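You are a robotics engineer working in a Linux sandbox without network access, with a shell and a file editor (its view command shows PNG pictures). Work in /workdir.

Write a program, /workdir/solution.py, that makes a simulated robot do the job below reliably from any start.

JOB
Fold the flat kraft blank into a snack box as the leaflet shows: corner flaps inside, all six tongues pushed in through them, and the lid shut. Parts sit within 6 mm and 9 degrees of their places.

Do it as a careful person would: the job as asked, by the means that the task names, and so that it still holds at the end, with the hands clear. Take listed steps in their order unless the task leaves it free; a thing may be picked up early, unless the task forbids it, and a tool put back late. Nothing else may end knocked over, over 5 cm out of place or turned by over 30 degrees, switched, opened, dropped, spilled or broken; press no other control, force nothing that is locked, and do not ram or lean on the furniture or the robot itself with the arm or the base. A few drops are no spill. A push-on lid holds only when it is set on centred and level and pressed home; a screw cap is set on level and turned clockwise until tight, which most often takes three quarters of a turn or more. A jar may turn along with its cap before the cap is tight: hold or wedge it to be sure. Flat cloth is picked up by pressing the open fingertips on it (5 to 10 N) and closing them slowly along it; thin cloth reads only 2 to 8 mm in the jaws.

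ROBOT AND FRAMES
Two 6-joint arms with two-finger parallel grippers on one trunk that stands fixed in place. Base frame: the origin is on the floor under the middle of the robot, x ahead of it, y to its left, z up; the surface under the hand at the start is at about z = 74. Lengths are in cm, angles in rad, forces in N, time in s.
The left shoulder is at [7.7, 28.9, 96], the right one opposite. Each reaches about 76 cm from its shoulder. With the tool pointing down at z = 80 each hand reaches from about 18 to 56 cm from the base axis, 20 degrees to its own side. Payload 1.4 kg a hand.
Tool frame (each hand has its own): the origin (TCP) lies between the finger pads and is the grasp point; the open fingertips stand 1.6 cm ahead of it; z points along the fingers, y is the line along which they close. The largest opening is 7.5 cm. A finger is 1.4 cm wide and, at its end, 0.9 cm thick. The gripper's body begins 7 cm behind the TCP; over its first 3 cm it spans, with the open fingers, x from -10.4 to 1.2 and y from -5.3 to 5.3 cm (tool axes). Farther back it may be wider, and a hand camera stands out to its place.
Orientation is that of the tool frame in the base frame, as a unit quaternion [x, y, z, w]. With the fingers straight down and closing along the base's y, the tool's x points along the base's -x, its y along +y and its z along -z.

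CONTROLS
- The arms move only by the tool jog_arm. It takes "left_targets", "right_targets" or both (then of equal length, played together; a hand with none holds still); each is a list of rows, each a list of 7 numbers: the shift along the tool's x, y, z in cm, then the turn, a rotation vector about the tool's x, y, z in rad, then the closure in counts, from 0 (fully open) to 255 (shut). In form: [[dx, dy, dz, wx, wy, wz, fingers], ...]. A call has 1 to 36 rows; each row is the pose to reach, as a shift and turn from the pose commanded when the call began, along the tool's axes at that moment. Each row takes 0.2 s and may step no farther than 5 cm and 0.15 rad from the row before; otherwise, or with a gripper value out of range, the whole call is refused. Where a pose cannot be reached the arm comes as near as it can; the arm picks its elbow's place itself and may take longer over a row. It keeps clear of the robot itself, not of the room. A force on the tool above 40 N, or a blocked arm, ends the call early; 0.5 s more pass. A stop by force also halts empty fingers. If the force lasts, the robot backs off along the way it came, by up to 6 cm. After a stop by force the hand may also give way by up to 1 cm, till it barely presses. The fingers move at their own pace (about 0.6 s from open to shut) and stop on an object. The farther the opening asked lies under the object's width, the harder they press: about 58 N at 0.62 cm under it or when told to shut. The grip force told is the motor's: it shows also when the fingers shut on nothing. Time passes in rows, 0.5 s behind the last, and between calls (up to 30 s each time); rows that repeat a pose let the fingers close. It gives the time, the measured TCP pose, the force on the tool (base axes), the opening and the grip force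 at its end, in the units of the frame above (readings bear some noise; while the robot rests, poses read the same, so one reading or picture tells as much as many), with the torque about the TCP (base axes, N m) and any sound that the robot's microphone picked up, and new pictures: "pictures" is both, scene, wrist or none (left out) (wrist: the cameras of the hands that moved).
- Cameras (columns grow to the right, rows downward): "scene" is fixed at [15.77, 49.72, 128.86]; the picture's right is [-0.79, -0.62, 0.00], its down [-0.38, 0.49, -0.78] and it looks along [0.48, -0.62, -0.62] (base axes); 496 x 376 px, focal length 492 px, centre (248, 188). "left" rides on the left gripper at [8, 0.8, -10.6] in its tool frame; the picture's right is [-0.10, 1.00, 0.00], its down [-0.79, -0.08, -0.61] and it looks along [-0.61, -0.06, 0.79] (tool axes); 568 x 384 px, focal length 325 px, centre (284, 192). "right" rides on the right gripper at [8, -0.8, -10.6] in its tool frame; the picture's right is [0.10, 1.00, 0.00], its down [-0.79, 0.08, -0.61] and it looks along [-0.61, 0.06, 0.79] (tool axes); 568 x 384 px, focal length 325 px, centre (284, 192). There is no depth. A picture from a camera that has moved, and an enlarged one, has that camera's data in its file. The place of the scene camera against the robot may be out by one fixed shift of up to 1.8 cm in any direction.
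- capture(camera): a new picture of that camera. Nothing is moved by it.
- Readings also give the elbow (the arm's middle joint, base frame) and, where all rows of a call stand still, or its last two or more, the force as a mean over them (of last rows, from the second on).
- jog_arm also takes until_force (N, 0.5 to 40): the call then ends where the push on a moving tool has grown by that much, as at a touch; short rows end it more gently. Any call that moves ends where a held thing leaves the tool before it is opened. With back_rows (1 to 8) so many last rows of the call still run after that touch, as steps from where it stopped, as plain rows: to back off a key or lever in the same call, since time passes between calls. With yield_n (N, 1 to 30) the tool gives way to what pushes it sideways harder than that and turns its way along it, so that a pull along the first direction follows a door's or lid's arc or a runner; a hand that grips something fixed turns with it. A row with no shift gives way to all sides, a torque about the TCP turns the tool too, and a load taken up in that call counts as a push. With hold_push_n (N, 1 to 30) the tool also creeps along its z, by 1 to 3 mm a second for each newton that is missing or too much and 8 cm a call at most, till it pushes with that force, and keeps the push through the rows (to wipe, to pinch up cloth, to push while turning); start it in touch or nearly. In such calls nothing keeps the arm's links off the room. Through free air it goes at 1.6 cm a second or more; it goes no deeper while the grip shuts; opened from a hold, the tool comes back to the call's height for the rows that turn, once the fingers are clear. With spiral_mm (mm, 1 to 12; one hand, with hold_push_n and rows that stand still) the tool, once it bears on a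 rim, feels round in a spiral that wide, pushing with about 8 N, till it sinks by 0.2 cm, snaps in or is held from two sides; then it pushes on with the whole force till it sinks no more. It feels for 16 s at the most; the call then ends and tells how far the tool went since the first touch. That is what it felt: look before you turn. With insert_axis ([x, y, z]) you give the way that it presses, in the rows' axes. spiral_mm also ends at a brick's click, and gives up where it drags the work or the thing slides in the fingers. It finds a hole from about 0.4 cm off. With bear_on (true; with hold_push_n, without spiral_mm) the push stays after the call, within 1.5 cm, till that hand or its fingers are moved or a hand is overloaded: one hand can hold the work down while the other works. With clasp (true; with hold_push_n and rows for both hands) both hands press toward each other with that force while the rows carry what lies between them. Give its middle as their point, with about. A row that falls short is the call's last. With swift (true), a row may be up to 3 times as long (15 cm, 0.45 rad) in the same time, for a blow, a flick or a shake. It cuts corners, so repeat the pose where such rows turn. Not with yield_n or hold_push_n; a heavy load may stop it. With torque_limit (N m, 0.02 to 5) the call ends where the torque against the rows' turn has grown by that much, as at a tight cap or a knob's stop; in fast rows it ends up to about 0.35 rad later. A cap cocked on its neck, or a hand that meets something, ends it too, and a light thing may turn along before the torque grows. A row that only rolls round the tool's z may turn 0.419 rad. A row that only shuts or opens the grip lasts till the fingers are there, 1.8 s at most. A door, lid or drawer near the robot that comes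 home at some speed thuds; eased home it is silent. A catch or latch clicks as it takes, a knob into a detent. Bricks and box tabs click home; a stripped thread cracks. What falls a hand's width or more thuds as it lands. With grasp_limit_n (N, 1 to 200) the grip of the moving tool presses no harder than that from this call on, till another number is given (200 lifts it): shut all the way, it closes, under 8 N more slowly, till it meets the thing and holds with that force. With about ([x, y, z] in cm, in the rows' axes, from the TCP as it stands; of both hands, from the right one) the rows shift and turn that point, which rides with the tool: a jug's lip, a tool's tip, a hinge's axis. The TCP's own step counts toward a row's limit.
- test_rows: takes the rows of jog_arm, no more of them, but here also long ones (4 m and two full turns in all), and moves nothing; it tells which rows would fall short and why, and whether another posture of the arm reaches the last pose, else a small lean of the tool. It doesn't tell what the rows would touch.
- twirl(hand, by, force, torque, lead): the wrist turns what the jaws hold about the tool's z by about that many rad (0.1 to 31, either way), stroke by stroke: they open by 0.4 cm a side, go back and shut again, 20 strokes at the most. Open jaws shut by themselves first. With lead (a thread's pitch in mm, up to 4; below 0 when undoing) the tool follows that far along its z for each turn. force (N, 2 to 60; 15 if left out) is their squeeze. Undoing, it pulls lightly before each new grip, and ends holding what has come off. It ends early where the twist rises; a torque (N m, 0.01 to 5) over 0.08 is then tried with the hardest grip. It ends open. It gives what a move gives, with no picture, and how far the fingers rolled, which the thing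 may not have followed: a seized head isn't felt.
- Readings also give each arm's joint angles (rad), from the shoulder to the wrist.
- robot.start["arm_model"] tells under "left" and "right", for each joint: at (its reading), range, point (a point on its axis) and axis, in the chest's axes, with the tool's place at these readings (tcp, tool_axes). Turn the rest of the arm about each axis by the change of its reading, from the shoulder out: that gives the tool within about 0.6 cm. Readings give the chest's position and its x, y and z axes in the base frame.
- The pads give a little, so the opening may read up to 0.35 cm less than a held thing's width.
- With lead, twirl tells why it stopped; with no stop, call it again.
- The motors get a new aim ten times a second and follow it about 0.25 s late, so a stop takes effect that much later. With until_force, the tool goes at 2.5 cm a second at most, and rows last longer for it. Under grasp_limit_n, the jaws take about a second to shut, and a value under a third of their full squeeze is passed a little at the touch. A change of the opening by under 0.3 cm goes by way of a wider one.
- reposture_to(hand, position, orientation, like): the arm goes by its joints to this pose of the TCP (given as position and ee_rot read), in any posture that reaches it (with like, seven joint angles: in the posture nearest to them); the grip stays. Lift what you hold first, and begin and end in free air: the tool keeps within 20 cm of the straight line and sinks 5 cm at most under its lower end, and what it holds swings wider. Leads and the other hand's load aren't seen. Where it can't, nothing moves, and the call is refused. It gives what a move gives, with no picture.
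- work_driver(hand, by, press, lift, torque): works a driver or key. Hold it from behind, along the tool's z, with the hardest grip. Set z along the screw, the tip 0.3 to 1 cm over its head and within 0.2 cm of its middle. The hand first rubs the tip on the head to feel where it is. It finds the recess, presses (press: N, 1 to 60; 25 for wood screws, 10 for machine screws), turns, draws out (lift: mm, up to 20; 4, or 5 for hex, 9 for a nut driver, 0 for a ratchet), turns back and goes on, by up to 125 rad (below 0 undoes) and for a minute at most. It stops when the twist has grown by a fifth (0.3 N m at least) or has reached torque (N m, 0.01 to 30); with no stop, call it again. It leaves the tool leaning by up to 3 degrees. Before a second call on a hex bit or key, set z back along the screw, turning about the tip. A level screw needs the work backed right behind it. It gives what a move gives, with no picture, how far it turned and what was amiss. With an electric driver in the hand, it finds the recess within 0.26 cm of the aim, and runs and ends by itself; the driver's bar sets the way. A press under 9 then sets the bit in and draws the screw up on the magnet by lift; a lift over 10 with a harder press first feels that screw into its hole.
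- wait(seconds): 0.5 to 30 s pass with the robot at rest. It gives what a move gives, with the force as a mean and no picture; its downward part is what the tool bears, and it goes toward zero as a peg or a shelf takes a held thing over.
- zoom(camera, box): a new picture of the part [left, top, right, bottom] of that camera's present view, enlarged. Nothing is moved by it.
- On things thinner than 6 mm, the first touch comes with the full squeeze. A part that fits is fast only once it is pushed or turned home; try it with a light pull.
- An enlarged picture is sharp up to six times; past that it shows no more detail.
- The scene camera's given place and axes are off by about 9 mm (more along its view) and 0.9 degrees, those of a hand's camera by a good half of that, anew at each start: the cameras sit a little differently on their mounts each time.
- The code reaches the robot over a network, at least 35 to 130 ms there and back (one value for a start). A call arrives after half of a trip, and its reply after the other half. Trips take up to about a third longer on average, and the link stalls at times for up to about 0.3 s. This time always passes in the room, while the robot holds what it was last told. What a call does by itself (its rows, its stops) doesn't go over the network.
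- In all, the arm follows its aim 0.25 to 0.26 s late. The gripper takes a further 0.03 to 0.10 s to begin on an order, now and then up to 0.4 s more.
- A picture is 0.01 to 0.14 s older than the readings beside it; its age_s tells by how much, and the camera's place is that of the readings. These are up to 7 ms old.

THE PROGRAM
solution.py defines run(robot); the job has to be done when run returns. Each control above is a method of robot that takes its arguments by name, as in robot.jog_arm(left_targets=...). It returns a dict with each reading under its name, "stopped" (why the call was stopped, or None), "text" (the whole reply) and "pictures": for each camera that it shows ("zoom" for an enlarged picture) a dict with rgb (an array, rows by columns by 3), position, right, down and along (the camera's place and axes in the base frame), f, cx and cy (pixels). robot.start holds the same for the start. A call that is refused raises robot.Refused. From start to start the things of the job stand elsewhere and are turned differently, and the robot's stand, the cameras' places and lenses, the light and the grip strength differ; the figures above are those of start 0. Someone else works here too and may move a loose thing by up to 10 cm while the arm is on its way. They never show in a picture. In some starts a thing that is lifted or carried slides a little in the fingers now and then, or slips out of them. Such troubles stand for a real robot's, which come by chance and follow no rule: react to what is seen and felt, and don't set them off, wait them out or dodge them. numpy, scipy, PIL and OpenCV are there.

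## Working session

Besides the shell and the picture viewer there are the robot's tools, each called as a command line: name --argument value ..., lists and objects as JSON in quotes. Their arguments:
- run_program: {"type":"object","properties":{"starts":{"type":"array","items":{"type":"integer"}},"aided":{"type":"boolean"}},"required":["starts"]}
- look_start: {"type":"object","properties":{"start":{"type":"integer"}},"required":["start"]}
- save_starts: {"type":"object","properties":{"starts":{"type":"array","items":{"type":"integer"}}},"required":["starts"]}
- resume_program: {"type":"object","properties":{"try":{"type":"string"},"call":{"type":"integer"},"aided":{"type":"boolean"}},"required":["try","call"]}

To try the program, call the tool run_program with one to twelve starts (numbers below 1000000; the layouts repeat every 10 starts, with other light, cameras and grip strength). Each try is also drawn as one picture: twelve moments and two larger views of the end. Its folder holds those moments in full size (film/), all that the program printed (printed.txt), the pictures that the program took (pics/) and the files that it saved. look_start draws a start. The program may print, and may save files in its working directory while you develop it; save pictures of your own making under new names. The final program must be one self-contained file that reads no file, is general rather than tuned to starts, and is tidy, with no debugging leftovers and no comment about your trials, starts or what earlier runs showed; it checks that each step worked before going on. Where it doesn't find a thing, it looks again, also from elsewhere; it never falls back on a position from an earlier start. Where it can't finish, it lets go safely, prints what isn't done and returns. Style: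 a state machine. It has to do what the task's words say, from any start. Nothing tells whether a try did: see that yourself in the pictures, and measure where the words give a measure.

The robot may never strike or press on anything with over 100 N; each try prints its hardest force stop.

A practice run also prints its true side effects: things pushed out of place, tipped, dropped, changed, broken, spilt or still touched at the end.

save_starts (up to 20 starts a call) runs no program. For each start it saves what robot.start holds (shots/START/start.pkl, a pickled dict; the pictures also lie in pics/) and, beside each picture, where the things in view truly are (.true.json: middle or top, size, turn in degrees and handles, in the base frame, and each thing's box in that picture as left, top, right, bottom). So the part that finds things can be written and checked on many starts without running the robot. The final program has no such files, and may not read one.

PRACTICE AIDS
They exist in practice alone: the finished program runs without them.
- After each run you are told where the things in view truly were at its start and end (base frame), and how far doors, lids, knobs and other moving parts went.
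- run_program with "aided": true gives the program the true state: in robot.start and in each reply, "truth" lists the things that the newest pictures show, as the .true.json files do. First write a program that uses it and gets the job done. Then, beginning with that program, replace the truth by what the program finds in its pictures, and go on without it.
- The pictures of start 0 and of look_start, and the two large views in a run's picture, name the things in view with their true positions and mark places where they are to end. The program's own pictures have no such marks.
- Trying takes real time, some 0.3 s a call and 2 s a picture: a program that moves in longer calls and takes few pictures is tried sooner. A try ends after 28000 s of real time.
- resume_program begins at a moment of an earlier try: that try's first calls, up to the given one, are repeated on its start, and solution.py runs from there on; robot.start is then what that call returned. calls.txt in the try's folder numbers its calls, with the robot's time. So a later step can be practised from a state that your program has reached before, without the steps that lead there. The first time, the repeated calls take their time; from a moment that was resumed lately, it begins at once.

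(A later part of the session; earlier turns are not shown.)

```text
truly, at the end (base frame, cm): kraft snack box middle [52.4, 6.2, 74.1], turned 89.0 degrees; kraft snack box left back corner flap middle [43.7, -2.1, 74.1], turned to 0.6 degrees (shut 90.0, open 0.0); kraft snack box left back tongue middle [48.2, -4.9, 76.2], turned to -0.0 degrees (shut 65.0, open 0.0); kraft snack box left lid skirt middle [34.3, -2.4, 73.2], turned to 12.0 degrees (shut 90.0, open 0.0); kraft snack box right back corner flap middle [44.1, 14.8, 74.1], turned to 1.3 degrees (shut 90.0, open 0.0); kraft snack box left lid tongue middle [30.6, -2.6, 72.6], turned to -0.0 degrees (shut 36.0, open 0.0); kraft snack box right back tongue middle [48.7, 17.8, 75.1], turned to -0.0 degrees (shut 65.0, open 0.0); kraft snack box right lid skirt middle [34.7, 15.5, 73.2], turned to 12.0 degrees (shut 90.0, open 0.0); kraft snack box left wall middle [52.2, -3.4, 75.4], turned to 25.4 degrees (shut 90.0, open 0.0); kraft snack box back wall middle [43.5, 6.4, 74.1], turned to -1.3 degrees (shut 90.0, open 0.0); kraft snack box lid middle [34.5, 6.6, 72.9], turned to -10.0 degrees (shut 90.0, open 0.0); kraft snack box right wall middle [52.6, 16.0, 74.7], turned to 11.8 degrees (shut 90.0, open 0.0); kraft snack box left lid corner flap middle [27.1, -2.3, 71.8], turned to 0.1 degrees (shut 90.0, open 0.0); kraft snack box right lid tongue middle [31.0, 15.9, 72.6], turned to -0.0 degrees (shut 36.0, open 0.0); kraft snack box left front tongue middle [56.0, -5.1, 76.1], turned to -0.0 degrees (shut 65.0, open 0.0); kraft snack box right front tongue middle [56.5, 17.7, 75.0], turned to -0.0 degrees (shut 65.0, open 0.0)
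truly, parts that move: kraft snack box left lid tongue turns from 36 (shut) to 0 (open) degrees: -0 at the start, -0 to -0 on the way, -0 at the end; kraft snack box left lid skirt turns from 90 (shut) to 0 (open) degrees: 12 at the start, 12 to 12 on the way, 12 at the end; kraft snack box left lid corner flap turns from 90 (shut) to 0 (open) degrees: -0 at the start, -0 to 0.1 on the way, 0.1 at the end; kraft snack box left back corner flap turns from 90 (shut) to 0 (open) degrees: 0 at the start, 0 to 0.6 on the way, 0.6 at the end; kraft snack box left front tongue turns from 65 (shut) to 0 (open) degrees: -0 at the start, -0 to -0 on the way, -0 at the end; kraft snack box left back tongue turns from 65 (shut) to 0 (open) degrees: -0 at the start, -0 to -0 on the way, -0 at the end; kraft snack box lid lip turns from 90 (shut) to 0 (open) degrees: 12 at the start, 12 to 12 on the way, 12 at the end; kraft snack box lid turns from 90 (shut) to 0 (open) degrees: -0 at the start, -10 to 0.7 on the way, -10 at the end

start 93: the program ran to its end; ended at 547 s after 306 calls; force stops 0; side effects: none; picture: runs/083_start93/film.png
truly, at the start (base frame, cm): kraft snack box middle [48.0, 4.7, 74.0], turned 7.0 degrees; kraft snack box left front corner flap middle [39.6, -5.0, 74.7], turned to -0.0 degrees (shut 90.0, open 0.0); kraft snack box left front tongue middle [37.1, -0.6, 75.0], turned to -0.0 degrees (shut 65.0, open 0.0); kraft snack box left wall middle [38.3, 3.5, 74.7], turned to 12.0 degrees (shut 90.0, open 0.0); large gold collar middle [43.5, -20.0, 75.7], turned -90.0 degrees; kraft snack box left back tongue middle [36.1, 7.1, 75.0], turned to -0.0 degrees (shut 65.0, open 0.0); kraft snack box front wall middle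 [49.2, -4.0, 74.7], turned to 12.0 degrees (shut 90.0, open 0.0); kraft snack box left lid skirt middle [36.9, 21.4, 74.3], turned to 12.0 degrees (shut 90.0, open 0.0); kraft snack box left back corner flap middle [38.6, 12.1, 74.0], turned to 0.0 degrees (shut 90.0, open 0.0); kraft snack box left lid tongue middle [36.1, 25.1, 74.4], turned to -0.0 degrees (shut 36.0, open 0.0); kraft snack box left lid corner flap middle [35.8, 28.6, 74.3], turned to -0.0 degrees (shut 90.0, open 0.0); kraft snack box back wall middle [46.9, 13.6, 74.0], turned to -0.0 degrees (shut 90.0, open 0.0); kraft snack box lid middle [45.8, 22.6, 74.0], turned to -0.0 degrees (shut 90.0, open 0.0); kraft snack box lid lip middle [44.8, 29.8, 74.4], turned to 12.0 degrees (shut 90.0, open 0.0); kraft snack box right front corner flap middle [58.7, -2.6, 74.7], turned to -0.0 degrees (shut 90.0, open 0.0); kraft snack box right wall middle [57.8, 6.0, 74.7], turned to 12.0 degrees (shut 90.0, open 0.0)
truly, at the end (base frame, cm): kraft snack box middle [48.1, 8.9, 74.1], turned 89.0 degrees; kraft snack box left lid skirt middle [30.0, 0.1, 74.3], turned to 12.0 degrees (shut 90.0, open 0.0); kraft snack box left back corner flap middle [39.5, 0.5, 74.1], turned to 1.0 degrees (shut 90.0, open 0.0); kraft snack box left back tongue middle [44.0, -2.3, 76.1], turned to -0.0 degrees (shut 65.0, open 0.0); kraft snack box left lid tongue middle [26.3, -0.1, 74.4], turned to -0.0 degrees (shut 36.0, open 0.0); kraft snack box right back corner flap middle [39.7, 17.4, 74.1], turned to 0.9 degrees (shut 90.0, open 0.0); kraft snack box right back tongue middle [44.3, 20.5, 75.0], turned to -0.0 degrees (shut 65.0, open 0.0); kraft snack box right lid skirt middle [30.2, 18.0, 74.4], turned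 to 13.8 degrees (shut 90.0, open 0.0); kraft snack box back wall middle [39.2, 9.0, 74.1], turned to -0.4 degrees (shut 90.0, open 0.0); kraft snack box left lid corner flap middle [22.7, 0.1, 74.4], turned to -0.0 degrees (shut 90.0, open 0.0); kraft snack box lid middle [30.1, 9.1, 74.0], turned to 0.2 degrees (shut 90.0, open 0.0); kraft snack box left wall middle [48.0, -0.8, 75.3], turned to 25.2 degrees (shut 90.0, open 0.0); kraft snack box right lid tongue middle [26.5, 18.4, 74.5], turned to -0.0 degrees (shut 36.0, open 0.0); kraft snack box right wall middle [48.2, 18.7, 74.6], turned to 11.1 degrees (shut 90.0, open 0.0); kraft snack box right lid corner flap middle [23.0, 18.2, 74.7], turned to 12.7 degrees (shut 90.0, open 0.0); kraft snack box left front tongue middle [51.8, -2.4, 76.1], turned to -0.0 degrees (shut 65.0, open 0.0)
truly, parts that move: kraft snack box left front corner flap turns from 90 (shut) to 0 (open) degrees: -0 at the start, -0.9 to 0.7 on the way, -0.7 at the end; kraft snack box left front tongue turns from 65 (shut) to 0 (open) degrees: -0 at the start, -0 to -0 on the way, -0 at the end; kraft snack box left wall turns from 90 (shut) to 0 (open) degrees: 12 at the start, 11 to 49.8 on the way, 25.2 at the end; kraft snack box left back tongue turns from 65 (shut) to 0 (open) degrees: -0 at the start, -0 to -0 on the way, -0 at the end; kraft snack box front wall turns from 90 (shut) to 0 (open) degrees: 12 at the start, 12 to 49.9 on the way, 25.1 at the end; kraft snack box left lid skirt turns from 90 (shut) to 0 (open) degrees: 12 at the start, 12 to 12 on the way, 12 at the end; kraft snack box left back corner flap turns from 90 (shut) to 0 (open) degrees: 0 at the start, 0 to 1.2 on the way, 1 at the end; kraft snack box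 left lid tongue turns from 36 (shut) to 0 (open) degrees: -0 at the start, -0 to -0 on the way, -0 at the end

start 94: the program ran to its end; ended at 471 s after 247 calls; force stops 0; side effects: none; picture: runs/083_start94/film.png
truly, at the start (base frame, cm): kraft snack box middle [54.1, -5.1, 74.0], turned 41.0 degrees; kraft snack box left back tongue middle [42.8, -9.7, 75.0], turned to -0.0 degrees (shut 65.0, open 0.0); kraft snack box left lid corner flap middle [30.7, 8.1, 74.3], turned to -0.0 degrees (shut 90.0, open 0.0); kraft snack box left back corner flap middle [42.1, -4.2, 74.0], turned to 0.0 degrees (shut 90.0, open 0.0); kraft snack box left wall middle [46.6, -11.6, 74.7], turned to 11.9 degrees (shut 90.0, open 0.0); kraft snack box left lid tongue middle [32.9, 5.3, 74.4], turned to -0.0 degrees (shut 36.0, open 0.0); kraft snack box left front tongue middle [47.9, -15.6, 75.0], turned to -0.0 degrees (shut 65.0, open 0.0); kraft snack box left lid skirt middle [35.6, 2.6, 74.3], turned to 12.0 degrees (shut 90.0, open 0.0); kraft snack box lid lip middle [37.6, 14.0, 74.4], turned to 12.0 degrees (shut 90.0, open 0.0); kraft snack box left front corner flap middle [52.4, -17.9, 74.7], turned to -0.0 degrees (shut 90.0, open 0.0); kraft snack box lid middle [42.4, 8.5, 74.0], turned to -0.0 degrees (shut 90.0, open 0.0); kraft snack box back wall middle [48.3, 1.6, 74.0], turned to -0.0 degrees (shut 90.0, open 0.0); kraft snack box right lid corner flap middle [44.5, 19.9, 74.3], turned to -0.0 degrees (shut 90.0, open 0.0); kraft snack box right lid tongue middle [47.0, 17.3, 74.4], turned to -0.0 degrees (shut 36.0, open 0.0); large gold collar middle [53.5, -30.0, 75.7], turned -90.0 degrees; kraft snack box right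 lid skirt middle [49.2, 14.3, 74.3], turned to 12.0 degrees (shut 90.0, open 0.0)
truly, at the end (base frame, cm): kraft snack box middle [52.3, 5.7, 74.1], turned 90.0 degrees; kraft snack box left back tongue middle [48.4, -5.5, 76.1], turned to -0.0 degrees (shut 65.0, open 0.0); kraft snack box left back corner flap middle [43.8, -2.8, 74.1], turned to 0.5 degrees (shut 90.0, open 0.0); kraft snack box right back corner flap middle [43.8, 14.1, 74.1], turned to 1.1 degrees (shut 90.0, open 0.0); kraft snack box right back tongue middle [48.4, 17.2, 75.1], turned to -0.0 degrees (shut 65.0, open 0.0); kraft snack box left lid skirt middle [34.4, -3.3, 73.2], turned to 12.0 degrees (shut 90.0, open 0.0); kraft snack box left wall middle [52.3, -3.9, 75.4], turned to 25.2 degrees (shut 90.0, open 0.0); kraft snack box right lid skirt middle [34.4, 14.6, 73.2], turned to 12.0 degrees (shut 90.0, open 0.0); kraft snack box back wall middle [43.4, 5.7, 74.1], turned to -1.3 degrees (shut 90.0, open 0.0); kraft snack box right wall middle [52.3, 15.5, 74.7], turned to 11.8 degrees (shut 90.0, open 0.0); kraft snack box left front tongue middle [56.2, -5.5, 76.1], turned to -0.0 degrees (shut 65.0, open 0.0); kraft snack box left lid tongue middle [30.7, -3.6, 72.6], turned to -0.0 degrees (shut 36.0, open 0.0); kraft snack box right lid tongue middle [30.7, 14.9, 72.6], turned to -0.0 degrees (shut 36.0, open 0.0); kraft snack box lid middle [34.4, 5.7, 72.9], turned to -9.8 degrees (shut 90.0, open 0.0); kraft snack box right front tongue middle [56.2, 17.2, 75.0], turned to -0.0 degrees (shut 65.0, open 0.0); kraft snack box left lid corner flap middle [27.2, -3.4, 71.9], turned to -0.0 degrees (shut 90.0, open 0.0)
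truly, parts that move: kraft snack box left back tongue turns from 65 (shut) to 0 (open) degrees: -0 at the start, -0 to -0 on the way, -0 at the end; kraft snack box left lid corner flap turns from 90 (shut) to 0 (open) degrees: -0 at the start, -0 to -0 on the way, -0 at the end; kraft snack box left back corner flap turns from 90 (shut) to 0 (open) degrees: 0 at the start, 0 to 0.5 on the way, 0.5 at the end; kraft snack box left wall turns from 90 (shut) to 0 (open) degrees: 11.9 at the start, 11.9 to 49.7 on the way, 25.2 at the end; kraft snack box left lid tongue turns from 36 (shut) to 0 (open) degrees: -0 at the start, -0 to -0 on the way, -0 at the end; kraft snack box left front tongue turns from 65 (shut) to 0 (open) degrees: -0 at the start, -0 to -0 on the way, -0 at the end; kraft snack box left lid skirt turns from 90 (shut) to 0 (open) degrees: 12 at the start, 12 to 12 on the way, 12 at the end; kraft snack box lid lip turns from 90 (shut) to 0 (open) degrees: 12 at the start, 12 to 12 on the way, 12 at the end

start 95: the program ran to its end; ended at 352 s after 175 calls; force stops 0; side effects: none; picture: runs/083_start95/film.png
truly, at the start (base frame, cm): kraft snack box middle [50.4, -12.8, 74.0], turned 2.0 degrees; kraft snack box left lid skirt middle [40.8, 4.8, 74.3], turned to 12.0 degrees (shut 90.0, open 0.0); kraft snack box left lid tongue middle [40.3, 8.6, 74.4], turned to -0.0 degrees (shut 36.0, open 0.0); kraft snack box left lid corner flap middle [40.3, 12.1, 74.3], turned to -0.0 degrees (shut 90.0, open 0.0); kraft snack box left back tongue middle [38.7, -9.3, 75.0], turned to -0.0 degrees (shut 65.0, open 0.0); kraft snack box left back corner flap middle [41.6, -4.6, 74.0], turned to 0.0 degrees (shut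 90.0, open 0.0); kraft snack box left front corner flap middle [41.1, -21.7, 74.7], turned to -0.0 degrees (shut 90.0, open 0.0); kraft snack box left wall middle [40.5, -13.1, 74.7], turned to 12.0 degrees (shut 90.0, open 0.0); kraft snack box left front tongue middle [39.0, -17.1, 75.0], turned to -0.0 degrees (shut 65.0, open 0.0); kraft snack box lid middle [49.7, 5.2, 74.0], turned to -0.0 degrees (shut 90.0, open 0.0); large gold collar middle [48.5, -35.0, 75.7], turned -90.0 degrees; kraft snack box lid lip middle [49.4, 12.5, 74.4], turned to 12.0 degrees (shut 90.0, open 0.0); kraft snack box back wall middle [50.0, -3.9, 74.0], turned to -0.0 degrees (shut 90.0, open 0.0); kraft snack box front wall middle [50.7, -21.5, 74.7], turned to 12.0 degrees (shut 90.0, open 0.0); kraft snack box right lid skirt middle [58.6, 5.5, 74.3], turned to 12.0 degrees (shut 90.0, open 0.0); kraft snack box right lid tongue middle [58.8, 9.3, 74.4], turned to -0.0 degrees (shut 36.0, open 0.0)
truly, at the end (base frame, cm): kraft snack box middle [49.1, -13.0, 74.1], turned -28.0 degrees; kraft snack box right wall middle [57.8, -17.7, 74.7], turned to 11.7 degrees (shut 90.0, open 0.0); kraft snack box right front tongue middle [57.5, -21.9, 75.0], turned to -0.0 degrees (shut 65.0, open 0.0); kraft snack box front wall middle [45.0, -20.8, 74.7], turned to 11.5 degrees (shut 90.0, open 0.0); kraft snack box right front corner flap middle [53.6, -25.2, 74.7], turned to 0.6 degrees (shut 90.0, open 0.0); kraft snack box right back tongue middle [61.1, -15.0, 75.0], turned to -0.0 degrees (shut 65.0, open 0.0); kraft snack box back wall middle [53.3, -5.2, 74.1], turned to -0.0 degrees (shut 90.0, open 0.0); kraft snack box right back corner flap middle [60.5, -9.5, 74.1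], turned to 1.0 degrees (shut 90.0, open 0.0); kraft snack box left wall middle [40.6, -8.5, 75.3], turned to 25.2 degrees (shut 90.0, open 0.0); kraft snack box left front tongue middle [37.4, -11.2, 76.1], turned to -0.0 degrees (shut 65.0, open 0.0); kraft snack box left back tongue middle [41.0, -4.3, 76.1], turned to -0.0 degrees (shut 65.0, open 0.0); kraft snack box left front corner flap middle [36.6, -16.1, 74.6], turned to -0.2 degrees (shut 90.0, open 0.0); kraft snack box left back corner flap middle [45.6, -1.6, 74.1], turned to 0.8 degrees (shut 90.0, open 0.0); large gold collar middle [48.1, -35.3, 75.7], turned -89.0 degrees; kraft snack box lid middle [57.5, 2.8, 74.6], turned to 5.1 degrees (shut 90.0, open 0.0); kraft snack box right lid skirt middle [65.4, -1.5, 74.9], turned to 14.0 degrees (shut 90.0, open 0.0)
truly, parts that move: kraft snack box left lid skirt turns from 90 (shut) to 0 (open) degrees: 12 at the start, 12 to 12 on the way, 12 at the end; kraft snack box left lid tongue turns from 36 (shut) to 0 (open) degrees: -0 at the start, -0 to -0 on the way, -0 at the end; kraft snack box left lid corner flap turns from 90 (shut) to 0 (open) degrees: -0 at the start, -0 to -0 on the way, -0 at the end; kraft snack box left back tongue turns from 65 (shut) to 0 (open) degrees: -0 at the start, -0 to -0 on the way, -0 at the end; kraft snack box left back corner flap turns from 90 (shut) to 0 (open) degrees: 0 at the start, 0 to 1.3 on the way, 0.8 at the end; kraft snack box left front corner flap turns from 90 (shut) to 0 (open) degrees: -0 at the start, -0.2 to 0.9 on the way, -0.2 at the end; kraft snack box left wall turns from 90 (shut) to 0 (open) degrees: 12 at the start, 12 to 51.4 on the way, 25.2 at the end; kraft snack box left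 front tongue turns from 65 (shut) to 0 (open) degrees: -0 at the start, -0 to -0 on the way, -0 at the end

start 96: the program ran to its end; ended at 540 s after 278 calls; force stops 0; side effects: none; picture: runs/083_start96/film.png
truly, at the start (base frame, cm): kraft snack box middle [52.7, -11.2, 74.0], turned 24.0 degrees; kraft snack box left front tongue middle [43.7, -19.5, 75.0], turned to -0.0 degrees (shut 65.0, open 0.0); kraft snack box left back tongue middle [40.5, -12.4, 75.0], turned to -0.0 degrees (shut 65.0, open 0.0); kraft snack box left wall middle [43.7, -15.2, 74.7], turned to 12.0 degrees (shut 90.0, open 0.0); kraft snack box left lid corner flap middle [34.0, 8.1, 74.3], turned to -0.0 degrees (shut 90.0, open 0.0); kraft snack box left lid tongue middle [35.4, 4.8, 74.4], turned to -0.0 degrees (shut 36.0, open 0.0); kraft snack box left front corner flap middle [47.4, -23.0, 74.7], turned to -0.0 degrees (shut 90.0, open 0.0); kraft snack box left lid skirt middle [37.2, 1.5, 74.3], turned to 12.0 degrees (shut 90.0, open 0.0); kraft snack box left back corner flap middle [41.5, -6.9, 74.0], turned to 0.0 degrees (shut 90.0, open 0.0); large gold collar middle [48.5, -35.0, 75.7], turned -90.0 degrees; kraft snack box lid lip middle [42.3, 11.9, 74.4], turned to 12.0 degrees (shut 90.0, open 0.0); kraft snack box lid middle [45.3, 5.2, 74.0], turned to -0.0 degrees (shut 90.0, open 0.0); kraft snack box front wall middle [56.3, -19.2, 74.7], turned to 12.0 degrees (shut 90.0, open 0.0); kraft snack box back wall middle [49.0, -3.1, 74.0], turned to -0.0 degrees (shut 90.0, open 0.0); kraft snack box right lid corner flap middle [50.6, 15.6, 74.3], turned to -0.0 degrees (shut 90.0, open 0.0); kraft snack box right lid tongue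 middle [52.2, 12.4, 74.4], turned to -0.0 degrees (shut 36.0, open 0.0)
truly, at the end (base frame, cm): kraft snack box middle [50.2, -0.8, 74.1], turned 89.0 degrees; kraft snack box left lid skirt middle [32.1, -9.5, 74.0], turned to 12.0 degrees (shut 90.0, open 0.0); kraft snack box left back corner flap middle [41.5, -9.1, 74.2], turned to 0.3 degrees (shut 90.0, open 0.0); kraft snack box left back tongue middle [46.1, -11.9, 76.2], turned to -0.0 degrees (shut 65.0, open 0.0); kraft snack box right back corner flap middle [41.8, 7.8, 74.2], turned to 0.4 degrees (shut 90.0, open 0.0); kraft snack box left lid tongue middle [28.3, -9.7, 73.8], turned to -0.0 degrees (shut 36.0, open 0.0); kraft snack box right back tongue middle [46.4, 10.8, 75.1], turned to -0.0 degrees (shut 65.0, open 0.0); kraft snack box right lid skirt middle [32.3, 8.4, 74.1], turned to 12.0 degrees (shut 90.0, open 0.0); kraft snack box back wall middle [41.3, -0.7, 74.2], turned to 0.1 degrees (shut 90.0, open 0.0); kraft snack box left wall middle [50.0, -10.4, 75.4], turned to 25.6 degrees (shut 90.0, open 0.0); kraft snack box right wall middle [50.3, 9.0, 74.7], turned to 11.9 degrees (shut 90.0, open 0.0); kraft snack box left lid corner flap middle [24.8, -9.5, 73.4], turned to -0.0 degrees (shut 90.0, open 0.0); kraft snack box right lid tongue middle [28.6, 8.8, 73.8], turned to -0.0 degrees (shut 36.0, open 0.0); kraft snack box lid middle [32.2, -0.5, 73.7], turned to -5.2 degrees (shut 90.0, open 0.0); kraft snack box left front tongue middle [53.9, -12.1, 76.1], turned to -0.0 degrees (shut 65.0, open 0.0); kraft snack box right front tongue middle [54.2, 10.7, 75.1], turned to -0.0 degrees (shut 65.0, open 0.0)
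truly, parts that move: kraft snack box left front tongue turns from 65 (shut) to 0 (open) degrees: -0 at the start, -0 to -0 on the way, -0 at the end; kraft snack box left back tongue turns from 65 (shut) to 0 (open) degrees: -0 at the start, -0 to -0 on the way, -0 at the end; kraft snack box left wall turns from 90 (shut) to 0 (open) degrees: 12 at the start, 12 to 50.2 on the way, 25.6 at the end; kraft snack box left lid corner flap turns from 90 (shut) to 0 (open) degrees: -0 at the start, -0 to -0 on the way, -0 at the end; kraft snack box left lid tongue turns from 36 (shut) to 0 (open) degrees: -0 at the start, -0 to -0 on the way, -0 at the end; kraft snack box left front corner flap turns from 90 (shut) to 0 (open) degrees: -0 at the start, -0.3 to -0 on the way, -0.2 at the end; kraft snack box left lid skirt turns from 90 (shut) to 0 (open) degrees: 12 at the start, 12 to 12 on the way, 12 at the end; kraft snack box left back corner flap turns from 90 (shut) to 0 (open) degrees: 0 at the start, 0 to 0.4 on the way, 0.3 at the end

start 97: the program ran to its end; ended at 456 s after 264 calls; force stops 0; side effects: none; picture: runs/083_start97/film.png
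truly, at the start (base frame, cm): kraft snack box middle [44.6, -4.2, 74.0], turned -1.0 degrees; kraft snack box left lid skirt middle [36.1, 13.9, 74.3], turned to 12.0 degrees (shut 90.0, open 0.0); kraft snack box left lid tongue middle [35.9, 17.7, 74.4], turned to -0.0 degrees (shut 36.0, open 0.0); kraft snack box left front corner flap middle [34.7, -12.6, 74.7], turned to -0.0 degrees (shut 90.0, open 0.0); large gold collar middle [43.5, -30.0, 75.7], turned -90.0 degrees; kraft snack box left back corner flap middle [36.3, 4.5, 74.0], turned to 0.0 degrees (shut 90.0, open 0.0); kraft snack box front wall middle [44.3, -13.0, 74.7], turned to 11.8 degrees (shut 90.0, open 0.0); kraft snack box left back tongue middle [33.1, 0.0, 75.0], turned to -0.0 degrees (shut 65.0, open 0.0); kraft snack box left lid corner flap middle [36.1, 21.2, 74.3], turned to -0.0 degrees (shut 90.0, open 0.0); kraft snack box left front tongue middle [32.9, -7.8, 75.0], turned to -0.0 degrees (shut 65.0, open 0.0); kraft snack box lid middle [45.0, 13.7, 74.0], turned to -0.0 degrees (shut 90.0, open 0.0); kraft snack box back wall middle [44.8, 4.7, 74.0], turned to -0.0 degrees (shut 90.0, open 0.0); kraft snack box left wall middle [34.7, -4.0, 74.7], turned to 11.9 degrees (shut 90.0, open 0.0); kraft snack box lid lip middle [45.2, 21.0, 74.4], turned to 12.0 degrees (shut 90.0, open 0.0); kraft snack box right front corner flap middle [54.0, -13.1, 74.7], turned to -0.0 degrees (shut 90.0, open 0.0); kraft snack box right front tongue middle [56.0, -8.4, 75.0], turned to -0.0 degrees (shut 65.0, open 0.0)
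truly, at the end (base frame, cm): kraft snack box middle [49.3, 0.2, 74.0], turned 89.0 degrees; kraft snack box left lid skirt middle [31.2, -8.5, 74.3], turned to 12.0 degrees (shut 90.0, open 0.0); kraft snack box left back corner flap middle [40.7, -8.1, 74.1], turned to 1.0 degrees (shut 90.0, open 0.0); kraft snack box left back tongue middle [45.2, -11.0, 76.1], turned to -0.0 degrees (shut 65.0, open 0.0); kraft snack box right back corner flap middle [40.9, 8.7, 74.1], turned to 0.6 degrees (shut 90.0, open 0.0); kraft snack box left lid tongue middle [27.4, -8.8, 74.4], turned to -0.0 degrees (shut 36.0, open 0.0); kraft snack box right lid skirt middle [31.4, 9.3, 74.4], turned to 13.6 degrees (shut 90.0, open 0.0); kraft snack box right back tongue middle [45.5, 11.8, 75.0], turned to -0.0 degrees (shut 65.0, open 0.0); kraft snack box back wall middle [40.4, 0.3, 74.1], turned to 0.1 degrees (shut 90.0, open 0.0); kraft snack box left lid corner flap middle [23.9, -8.6, 74.4], turned to -0.0 degrees (shut 90.0, open 0.0); kraft snack box left wall middle [49.1, -9.4, 75.3], turned to 24.9 degrees (shut 90.0, open 0.0); kraft snack box right lid tongue middle [27.7, 9.7, 74.5], turned to -0.0 degrees (shut 36.0, open 0.0); kraft snack box right wall middle [49.4, 10.1, 74.6], turned to 11.5 degrees (shut 90.0, open 0.0); kraft snack box lid middle [31.3, 0.4, 74.1], turned to -0.1 degrees (shut 90.0, open 0.0); kraft snack box right lid corner flap middle [24.2, 9.5, 74.8], turned to 16.6 degrees (shut 90.0, open 0.0); kraft snack box left front tongue middle [53.0, -11.1, 76.1], turned to -0.0 degrees (shut 65.0, open 0.0)
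truly, parts that move: kraft snack box left lid skirt turns from 90 (shut) to 0 (open) degrees: 12 at the start, 12 to 12 on the way, 12 at the end; kraft snack box left lid tongue turns from 36 (shut) to 0 (open) degrees: -0 at the start, -0 to -0 on the way, -0 at the end; kraft snack box left front corner flap turns from 90 (shut) to 0 (open) degrees: -0 at the start, -0.5 to -0 on the way, -0.5 at the end; kraft snack box left back corner flap turns from 90 (shut) to 0 (open) degrees: 0 at the start, 0 to 1.3 on the way, 1 at the end; kraft snack box front wall turns from 90 (shut) to 0 (open) degrees: 11.8 at the start, 11.8 to 49.7 on the way, 24.8 at the end; kraft snack box left back tongue turns from 65 (shut) to 0 (open) degrees: -0 at the start, -0 to -0 on the way, -0 at the end; kraft snack box left lid corner flap turns from 90 (shut) to 0 (open) degrees: -0 at the start, -0 to -0 on the way, -0 at the end; kraft snack box left front tongue turns from 65 (shut) to 0 (open) degrees: -0 at the start, -0 to -0 on the way, -0 at the end

start 98: the program ran to its end; ended at 372 s after 202 calls; force stops 0; side effects: none; picture: runs/083_start98/film.png
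truly, at the start (base frame, cm): kraft snack box middle [51.2, -1.0, 74.0], turned 6.0 degrees; kraft snack box left front corner flap middle [42.4, -10.5, 74.7], turned to -0.0 degrees (shut 90.0, open 0.0); kraft snack box left front tongue middle [40.1, -6.0, 75.0], turned to -0.0 degrees (shut 65.0, open 0.0); large gold collar middle [48.5, -25.0, 75.7], turned -90.0 degrees; kraft snack box left wall middle [41.4, -2.0, 74.7], turned to 12.0 degrees (shut 90.0, open 0.0); kraft snack box front wall middle [52.0, -9.7, 74.7], turned to 12.0 degrees (shut 90.0, open 0.0); kraft snack box left lid skirt middle [40.5, 16.0, 74.3], turned to 12.0 degrees (shut 90.0, open 0.0); kraft snack box left lid tongue middle [39.9, 19.7, 74.4], turned to -0.0 degrees (shut 36.0, open 0.0); kraft snack box left back tongue middle [39.3, 1.8, 75.0], turned to -0.0 degrees (shut 65.0, open 0.0); kraft snack box left lid corner flap middle [39.7, 23.3, 74.3], turned to -0.0 degrees (shut 90.0, open 0.0); kraft snack box left back corner flap middle [42.0, 6.6, 74.0], turned to 0.0 degrees (shut 90.0, open 0.0); kraft snack box lid middle [49.5, 16.9, 74.0], turned to -0.0 degrees (shut 90.0, open 0.0); kraft snack box lid lip middle [48.7, 24.1, 74.4], turned to 12.0 degrees (shut 90.0, open 0.0); kraft snack box back wall middle [50.3, 7.9, 74.0], turned to -0.0 degrees (shut 90.0, open 0.0); kraft snack box right front corner flap middle [61.6, -8.6, 74.7], turned to -0.0 degrees (shut 90.0, open 0.0); kraft snack box right front tongue middle [63.1, -3.8, 75.0], turned to -0.0 degrees (shut 65.0, open 0.0)
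truly, at the end (base frame, cm): kraft snack box middle [50.4, 4.1, 74.1], turned 90.0 degrees; kraft snack box left lid skirt middle [32.4, -4.7, 74.1], turned to 12.0 degrees (shut 90.0, open 0.0); kraft snack box left back corner flap middle [41.8, -4.3, 74.2], turned to 0.1 degrees (shut 90.0, open 0.0); kraft snack box right back corner flap middle [41.9, 12.6, 74.2], turned to 0.6 degrees (shut 90.0, open 0.0); kraft snack box left back tongue middle [46.4, -7.1, 76.2], turned to -0.0 degrees (shut 65.0, open 0.0); kraft snack box right lid skirt middle [32.5, 13.1, 74.1], turned to 12.0 degrees (shut 90.0, open 0.0); kraft snack box right back tongue middle [46.6, 15.7, 75.1], turned to -0.0 degrees (shut 65.0, open 0.0); kraft snack box left lid tongue middle [28.6, -5.0, 73.9], turned to -0.0 degrees (shut 36.0, open 0.0); kraft snack box back wall middle [41.5, 4.1, 74.2], turned to 0.0 degrees (shut 90.0, open 0.0); kraft snack box right lid tongue middle [28.7, 13.5, 73.9], turned to -0.0 degrees (shut 36.0, open 0.0); kraft snack box lid middle [32.4, 4.2, 73.8], turned to -4.8 degrees (shut 90.0, open 0.0); kraft snack box left wall middle [50.3, -5.5, 75.4], turned to 25.6 degrees (shut 90.0, open 0.0); kraft snack box right wall middle [50.4, 13.9, 74.7], turned to 11.9 degrees (shut 90.0, open 0.0); kraft snack box left lid corner flap middle [25.1, -4.8, 73.5], turned to -0.0 degrees (shut 90.0, open 0.0); kraft snack box right lid corner flap middle [25.2, 13.3, 73.5], turned to 0.1 degrees (shut 90.0, open 0.0); kraft snack box left front tongue middle [54.2, -7.1, 76.1], turned to -0.0 degrees (shut 65.0, open 0.0)
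truly, parts that move: kraft snack box left front corner flap turns from 90 (shut) to 0 (open) degrees: -0 at the start, -0 to 0.2 on the way, 0.1 at the end; kraft snack box left front tongue turns from 65 (shut) to 0 (open) degrees: -0 at the start, -0 to -0 on the way, -0 at the end; kraft snack box left wall turns from 90 (shut) to 0 (open) degrees: 12 at the start, 12 to 50 on the way, 25.6 at the end; kraft snack box front wall turns from 90 (shut) to 0 (open) degrees: 12 at the start, 11.9 to 12 on the way, 11.9 at the end; kraft snack box left lid skirt turns from 90 (shut) to 0 (open) degrees: 12 at the start, 12 to 12 on the way, 12 at the end; kraft snack box left lid tongue turns from 36 (shut) to 0 (open) degrees: -0 at the start, -0 to -0 on the way, -0 at the end; kraft snack box left back tongue turns from 65 (shut) to 0 (open) degrees: -0 at the start, -0 to -0 on the way, -0 at the end; kraft snack box left lid corner flap turns from 90 (shut) to 0 (open) degrees: -0 at the start, -0 to -0 on the way, -0 at the end

start 99: the program ran to its end; ended at 393 s after 227 calls; force stops 0; side effects: none; picture: runs/083_start99/film.png
truly, at the start (base frame, cm): kraft snack box middle [45.8, -3.4, 74.0], turned -21.0 degrees; large gold collar middle [43.5, -25.0, 75.7], turned -90.0 degrees; kraft snack box front wall middle [42.6, -11.6, 74.7], turned to 12.0 degrees (shut 90.0, open 0.0); kraft snack box left front corner flap middle [33.7, -7.9, 74.7], turned to -0.0 degrees (shut 90.0, open 0.0); kraft snack box left front tongue middle [33.6, -2.8, 75.0], turned to -0.0 degrees (shut 65.0, open 0.0); kraft snack box right front corner flap middle [51.6, -14.9, 74.7], turned to -0.0 degrees (shut 90.0, open 0.0); kraft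 snack box left wall middle [36.6, 0.2, 74.7], turned to 12.0 degrees (shut 90.0, open 0.0); kraft snack box left back tongue middle [36.4, 4.5, 75.0], turned to -0.0 degrees (shut 65.0, open 0.0); kraft snack box right front tongue middle [55.1, -11.2, 75.0], turned to -0.0 degrees (shut 65.0, open 0.0); kraft snack box left back corner flap middle [41.0, 7.6, 74.0], turned to 0.0 degrees (shut 90.0, open 0.0); kraft snack box left lid skirt middle [44.0, 16.6, 74.3], turned to 12.0 degrees (shut 90.0, open 0.0); kraft snack box right wall middle [54.9, -7.0, 74.7], turned to 12.0 degrees (shut 90.0, open 0.0); kraft snack box left lid tongue middle [45.0, 20.2, 74.4], turned to -0.0 degrees (shut 36.0, open 0.0); kraft snack box left lid corner flap middle [46.5, 23.4, 74.3], turned to -0.0 degrees (shut 90.0, open 0.0); kraft snack box right back tongue middle [58.0, -3.9, 75.0], turned to -0.0 degrees (shut 65.0, open 0.0); small gold collar middle [61.0, -27.5, 75.5], turned -90.0 degrees
truly, at the end (base frame, cm): kraft snack box middle [48.6, 5.4, 74.0], turned 91.0 degrees; kraft snack box left lid skirt middle [30.9, -4.0, 74.3], turned to 12.0 degrees (shut 90.0, open 0.0); kraft snack box left back corner flap middle [40.3, -3.2, 74.1], turned to 0.3 degrees (shut 90.0, open 0.0); kraft snack box left back tongue middle [45.0, -5.9, 76.1], turned to -0.0 degrees (shut 65.0, open 0.0); kraft snack box right back corner flap middle [39.9, 13.6, 74.1], turned to 0.9 degrees (shut 90.0, open 0.0); kraft snack box left lid tongue middle [27.1, -4.3, 74.4], turned to -0.0 degrees (shut 36.0, open 0.0); kraft snack box right lid skirt middle [30.5, 13.9, 74.3], turned to 12.0 degrees (shut 90.0, open 0.0); kraft snack box right back tongue middle [44.5, 16.9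, 75.0], turned to -0.0 degrees (shut 65.0, open 0.0); kraft snack box back wall middle [39.7, 5.2, 74.1], turned to 0.1 degrees (shut 90.0, open 0.0); kraft snack box left lid corner flap middle [23.6, -4.3, 74.4], turned to -0.0 degrees (shut 90.0, open 0.0); kraft snack box right lid tongue middle [26.7, 14.1, 74.4], turned to -0.0 degrees (shut 36.0, open 0.0); kraft snack box left wall middle [48.8, -4.2, 75.3], turned to 25.0 degrees (shut 90.0, open 0.0); kraft snack box lid middle [30.7, 5.0, 74.0], turned to -0.1 degrees (shut 90.0, open 0.0); kraft snack box right wall middle [48.4, 15.2, 74.7], turned to 11.9 degrees (shut 90.0, open 0.0); kraft snack box right lid corner flap middle [23.2, 13.9, 74.7], turned to 11.7 degrees (shut 90.0, open 0.0); kraft snack box left front tongue middle [52.8, -5.7, 76.1], turned to -0.0 degrees (shut 65.0, open 0.0)
truly, parts that move: kraft snack box front wall turns from 90 (shut) to 0 (open) degrees: 12 at the start, 12 to 49.9 on the way, 24.8 at the end; kraft snack box left front corner flap turns from 90 (shut) to 0 (open) degrees: -0 at the start, -0.3 to -0 on the way, -0.3 at the end; kraft snack box left front tongue turns from 65 (shut) to 0 (open) degrees: -0 at the start, -0 to -0 on the way, -0 at the end; kraft snack box right front corner flap turns from 90 (shut) to 0 (open) degrees: -0 at the start, -0.2 to 0.1 on the way, 0.1 at the end; kraft snack box left wall turns from 90 (shut) to 0 (open) degrees: 12 at the start, 11.9 to 49.8 on the way, 25 at the end; kraft snack box left back tongue turns from 65 (shut) to 0 (open) degrees: -0 at the start, -0 to -0 on the way, -0 at the end; kraft snack box right front tongue turns from 65 (shut) to 0 (open) degrees: -0 at the start, -0 to -0 on the way, -0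 at the end; kraft snack box left back corner flap turns from 90 (shut) to 0 (open) degrees: 0 at the start, 0 to 0.3 on the way, 0.3 at the end
```

```bash
cd /workdir; for d in runs/083_start9*; do echo "== $d"; grep -E "PRELUDE|AFRESH|drag|TROUBLE|RESULT|PLACED|TABLE|SEEN|found|Error|File" $d/log.txt | cut -c1-170 | sed -e 's/ t=[0-9]*//' | tr -s ' ' | awk '!s[$0]++' | head -22; done
```

```text
== runs/083_start90
 found [ 973 1004] [52.46 -5.84 74.03]
 TABLE edge 31.0 end 25.5 foot 67.3 slope -0.15 low 419 ymax -22.0
PRELUDE fresh -28 [45.36 -4.75 74.03] from [52.09 -4.75 74.03]
 drag right wallL 19 True -10.3
TROUBLE 100 a move ended early: time_s: 166.2 left_position: [33.16, 23.14, 91.65] left_ee_rot: [0.168, 0.975, -0.034, 0.144] left_force: [1.3, -0.3, 0.0] left_moment: [-
TROUBLE 107 a move ended early: time_s: 173.0 left_position: [33.15, 23.19, 93.65] left_ee_rot: [0.167, 0.974, -0.034, 0.147] left_force: [-0.1, -0.8, -0.6] left_moment: 
 SEEN 124 (1484, 1517) [45.1 -5.2] -25.1 wallL=25 lidflapR=27(28)
PRELUDE done [45.07 -5.15 73.98] -25.087482589682047 {'wallL': 25, 'lidflapR': 27}
 File "solution.py", line 9, in run
 File "/workdir/dev/prelude.py", line 21, in run
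 File "/workdir/frozen/1797901630/h_work.py", line 218, in go
 File "/workdir/frozen/1797901630/e_motion.py", line 57, in joints_for
== runs/083_start91
 found [ 986 1027] [55.41 -3.35 74.03]
 TABLE edge 41.5 end 30.0 foot 77.6 slope -0.19 low 480 ymax -19.0
PRELUDE fresh -38 [54.62 -3.09 74.03] from [55.1 -3.09 74.03]
 drag right wallL 19 True -9.9
 SEEN 102 (1487, 1587) [53.5 -4.1] -30.0 lidflapR=-1(32)
 drag right front 19 True -10.2
 SEEN 126 (1504, 1586) [52.7 -2.7] -36.4 lid=3 lidflapR=-1(36)
PRELUDE done [52.75 -2.7 74.01] -36.3734182160143 {'front': 24, 'lid': 3, 'wallL': 24}
AFRESH
 found [ 952 1028] [53.3 -2.6 74.03]
 TABLE edge 41.5 end 30.5 foot 77.7 slope -0.16 low 457 ymax -19.0
 drag right wallL 13 True -5.9
 SEEN 228 (1603, 1664) [52.7 7.5] 49.7 lid=0 skirtL=10(12) lidflapR=2(18)
 drag right wallL 19 True -10.6
 SEEN 253 (1747, 1800) [52.5 7.3] 90.5 lid=-11 lidflapR=6(18)
PLACED [52.48 7.29 74.07] 90.49234697111059 troubles 0 [52.4, 6.7, 74.1] 90.0 [52.48 7.29 74. ]
== runs/083_start92
 found [1022 1115] [53.74 0.87 74.03]
 TABLE edge 41.5 end 30.5 foot 81.0 slope 0.00 low 523 ymax -17.0
PRELUDE fresh -28 [55.84 0.93 74.03] from [56.11 0.93 74.03]
 drag right wallL 17 True -8.9
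TROUBLE 94 a move ended early: time_s: 165.8 left_position: [32.73, 23.12, 91.5] left_ee_rot: [0.206, 0.97, -0.029, 0.124] left_force: [1.2, -1.0, -0.1] left_moment: [-0.
TROUBLE 101 a move ended early: time_s: 172.8 left_position: [32.92, 23.29, 93.81] left_ee_rot: [0.204, 0.97, -0.029, 0.129] left_force: [1.0, -0.6, 0.1] left_moment: [-0
 SEEN 117 (1574, 1617) [56.2 0.8] -21.8 wallL=25
 drag right wallL 19 True -10.0
 SEEN 144 (1553, 1591) [56.1 0.7] -26.8
PRELUDE done [56.14 0.66 74.02] -26.78607927684615 {'wallL': 26}
AFRESH
 found [1046 1129] [53.54 0.83 74.03]
 TABLE edge 41.5 end 30.5 foot 81.0 slope 0.00 low 519 ymax -16.0
 drag right front 11 True -5.8
 SEEN 257 (1570, 1600) [52.4 7.5] 36.1 lidflapL=-2(0)
 drag right wallL 19 True -10.6
 SEEN 280 (1758, 1776) [52.8 7.4] 89.5 lid=-11 skirtL=12
PLACED [52.8 7.35 74.08] 89.52309338732204 troubles 0 [52.4, 6.2, 74.1] 89.0 [52.8 7.36 74.01]
== runs/083_start93
 found [1064 1115] [49.04 3.14 74.03]
 TABLE edge 31.5 end 35.0 foot 65.0 slope 0.00 low 420 ymax -12.0
PRELUDE fresh -44 [45.65 5.24 74.03] from [48.48 5.24 74.03]
 drag right front 19 True -10.2
 SEEN 102 (1432, 1517) [43.5 6.8] -29.7 lid=6 lip=3(12) skirtR=15 lidflapR=-7(21)
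 drag right front 19 True -10.6
 SEEN 127 (1470, 1598) [44.2 7.1] -32.7 lid=13 lip=-1(12) lidflapL=-3(-0) lidflapR=-9(26)
 SEEN 153 (1452, 1602) [43.4 5.6] -37.1 lip=0(12) lidflapL=-3(-0) lidflapR=-9(26)
 SEEN 179 (1414, 1511) [43.8 5.6] -37.4 lid=17 lip=0(12) lidflapL=-3(-0) lidflapR=-9(27)
PRELUDE done [43.78 5.56 74. ] -37.389599193606564 {'front': 24, 'lid': 17, 'lip': 0, 'lidflapR': -9}
AFRESH
 found [ 965 1099] [44.53 3.73 74.03]
 TABLE edge 32.0 end 35.0 foot 65.0 slope 0.00 low 448 ymax -12.0
 drag right front 11 True -6.0
 SEEN 282 (1551, 1610) [47.9 9.6] 32.8 lid=0 lip=11(12) lidflapR=-10(13)
 drag right wallL 19 True -10.5
 SEEN 305 (1812, 1877) [48.5 9.4] 89.9 lidflapL=1 lidflapR=-11(13)
PLACED [48.45 9.44 74.02] 89.87405314200069 troubles 0 [48.1, 8.9, 74.1] 89.0 [48.45 9.44 74. ]
== runs/083_start94
 found [1068 1076] [55.96 -3.1 74.03]
 TABLE edge 41.0 end 24.5 foot 81.5 slope 0.00 low 480 ymax -23.0
PRELUDE fresh -44 [53.03 -4.97 74.03] from [53.77 -4.97 74.03]
 drag right wallL 19 True -9.4
TROUBLE 96 a move ended early: time_s: 167.3 left_position: [33.09, 23.8, 91.61] left_ee_rot: [0.186, 0.974, -0.025, 0.129] left_force: [1.5, 0.0, -0.3] left_moment: [-0.
TROUBLE 103 a move ended early: time_s: 174.0 left_position: [33.25, 24.08, 93.64] left_ee_rot: [0.183, 0.974, -0.024, 0.128] left_force: [-0.3, -0.5, -0.6] left_moment: 
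 SEEN 120 (1513, 1554) [53.3 -5.4] -43.1 wallL=25
PRELUDE done [53.27 -5.35 74.02] -43.07188652769949 {'wallL': 25}
AFRESH
 found [1122 1126] [55.81 -3.33 74.03]
 TABLE edge 41.0 end 24.5 foot 81.5 slope 0.00 low 450 ymax -23.0
 drag right front 11 True -5.8
 SEEN 221 (1439, 1470) [51.5 5.7] 29.3 lidflapL=-2(-0)
 drag right wallL 19 True -10.6
 SEEN 246 (1666, 1693) [52. 5.8] 90.2 lid=-11 lidflapL=1
PLACED [51.95 5.83 74.05] 90.22044761424156 troubles 0 [52.3, 5.7, 74.1] 90.0 [51.95 5.84 73.98]
== runs/083_start95
 found [844 906] [ 51.44 -13.48 74.03]
 TABLE edge 37.0 end 19.5 foot 70.5 slope 0.00 low 310 ymax -28.0
PRELUDE fresh -38 [ 50.89 -12.71 74.03] from [ 51.08 -12.71 74.03]
 drag right wallL 19 True -10.5
 SEEN 103 (1420, 1487) [ 49.6 -12.5] -24.8 lidflapR=3(20)
 drag right wallL 19 True -10.3
 SEEN 126 (1405, 1486) [ 49.6 -12.9] -26.3 lid=2 lip=16(12) lidflapR=5(23)
 SEEN 151 (1429, 1497) [ 49.6 -13.1] -25.8 lip=17(13) lidflapR=5(20)
 SEEN 174 (1403, 1478) [ 49.7 -13. ] -27.8 lid=5 lip=18(13) lidflapR=7(25)
PRELUDE done [ 49.74 -13. 74.01] -27.765188992824076 {'lid': 5, 'lip': 18, 'wallL': 25, 'lidflapR': 7}
 File "solution.py", line 9, in run
 File "/workdir/dev/prelude.py", line 21, in run
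 File "/workdir/frozen/1797901630/h_work.py", line 218, in go
 File "/workdir/frozen/1797901630/e_motion.py", line 57, in joints_for
== runs/083_start96
 found [1019 1069] [ 51.66 -10.2 74.03]
 TABLE edge 36.0 end 20.5 foot 74.9 slope -0.10 low 340 ymax -27.0
PRELUDE fresh -28 [ 50.11 -10.41 74.03] from [ 52.56 -10.41 74.03]
 drag right wallL 19 True -10.5
 SEEN 106 (1499, 1543) [ 50.4 -10.6] -27.7
PRELUDE done [ 50.43 -10.6 74.02] -27.666388713562633 {'wallL': 25}
AFRESH
 found [1089 1128] [ 49.72 -10.09 74.03]
 TABLE edge 36.0 end 20.5 foot 75.0 slope -0.10 low 308 ymax -27.0
 drag right wallL 11 True -5.9
TROUBLE 193 a move ended early: time_s: 363.1 left_position: [53.55, -10.03, 76.78] left_ee_rot: [-0.322, 0.894, -0.311, 0.002] left_force: [2.1, -2.9, 7.2] left_moment: 
 SEEN 208 (1485, 1514) [48.1 -8.2] -28.1 wallL=23
 drag right wallL 13 True -6.5
TROUBLE 213 a move ended early: time_s: 410.0 left_position: [51.01, -7.57, 77.08] left_ee_rot: [-0.348, 0.884, -0.312, -0.022] left_force: [-0.6, 0.5, 2.7] left_moment: 
 SEEN 227 (1478, 1527) [47.7 -7.9] -28.1
 drag right wallL 13 True -6.8
 SEEN 252 (1558, 1597) [50.2 -0.4] 38.4 skirtL=10(12)
 drag right wallL 19 True -10.6
 SEEN 277 (1785, 1813) [49.8 -0.1] 90.1 lid=-5 skirtL=13
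PLACED [49.84 -0.14 74.03] 90.06065213555316 troubles 2 [50.2, -0.8, 74.1] 89.0 [49.84 -0.14 74.02]
== runs/083_start97
 found [932 967] [44.14 -5.04 74.03]
 TABLE edge 30.5 end 25.0 foot 65.9 slope 0.04 low 407 ymax -22.0
PRELUDE fresh -44 [43.33 -3.72 74.03] from [43.84 -3.72 74.03]
 drag right front 19 True -8.3
 SEEN 105 (1523, 1591) [42.4 -3.1] -37.5 lidflapR=-2(27)
 drag right front 19 True -10.6
 SEEN 130 (1529, 1594) [42.5 -2.9] -39.0 lidflapR=-1(33)
PRELUDE done [42.55 -2.88 74.01] -39.02597416602583 {'front': 24}
AFRESH
 found [879 941] [43.14 -4.11 74.03]
 TABLE edge 30.5 end 25.0 foot 66.1 slope 0.06 low 434 ymax -22.0
 drag right front 11 True -6.0
 SEEN 237 (1533, 1581) [48.1 0.6] 30.9 lidflapL=-2(-0) lidflapR=0(17)
 drag right wallL 19 True -10.5
 SEEN 263 (1782, 1834) [48.5 0.7] 90.0 lidflapR=4(17)
PLACED [48.48 0.7 74.01] 89.96633268648945 troubles 0 [49.3, 0.2, 74.0] 89.0 [48.48 0.7 74.01]
== runs/083_start98
 found [1027 1094] [50.77 2.59 74.03]
 TABLE edge 36.0 end 30.0 foot 70.5 slope -0.20 low 464 ymax -17.0
PRELUDE fresh 48 [48.83 -0.48 74.03] from [50.88 -0.48 74.03]
 drag right wallL 19 True -10.5
 SEEN 101 (1600, 1642) [48.8 -0.1] 48.4
PRELUDE done [48.8 -0.11 74.01] 48.35193146324805 {'wallL': 25}
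AFRESH
 found [1010 1119] [48.8 2.92 74.03]
 TABLE edge 36.0 end 30.5 foot 70.3 slope -0.20 low 541 ymax -18.0
 SEEN 201 (1795, 1821) [49.8 4.8] 90.2 lid=-5 skirtL=13
PLACED [49.84 4.77 74.03] 90.21179324520006 troubles 0 [50.4, 4.1, 74.1] 90.0 [49.84 4.77 74.01]
== runs/083_start99
 found [1100 1117] [44.17 -2.57 74.03]
 TABLE edge 31.0 end 29.0 foot 67.7 slope 0.04 low 396 ymax -18.0
PRELUDE fresh -38 [45.13 -4. 74.03] from [45.58 -4. 74.03]
 drag right front 19 True -9.7
 SEEN 100 (1450, 1535) [44.3 -3. ] -36.1 lidflapR=0(22)
PRELUDE done [44.35 -3.03 74.01] -36.141316609736 {'front': 24}
AFRESH
 found [1091 1123] [42.85 -1.54 74.03]
 TABLE edge 31.0 end 29.0 foot 67.8 slope 0.04 low 389 ymax -18.0
 drag right front 13 True -6.9
 SEEN 201 (1528, 1590) [47.7 4.5] 46.2 skirtL=10(12) lidflapR=1(12)
 drag right wallL 19 True -10.2
 SEEN 226 (1786, 1822) [48.6 4.8] 90.5 lidflapL=2(-0) lidflapR=4(12)
PLACED [48.57 4.8 74. ] 90.45265205843549 troubles 0 [48.6, 5.4, 74.0] 91.0 [48.57 4.8 74. ]
```

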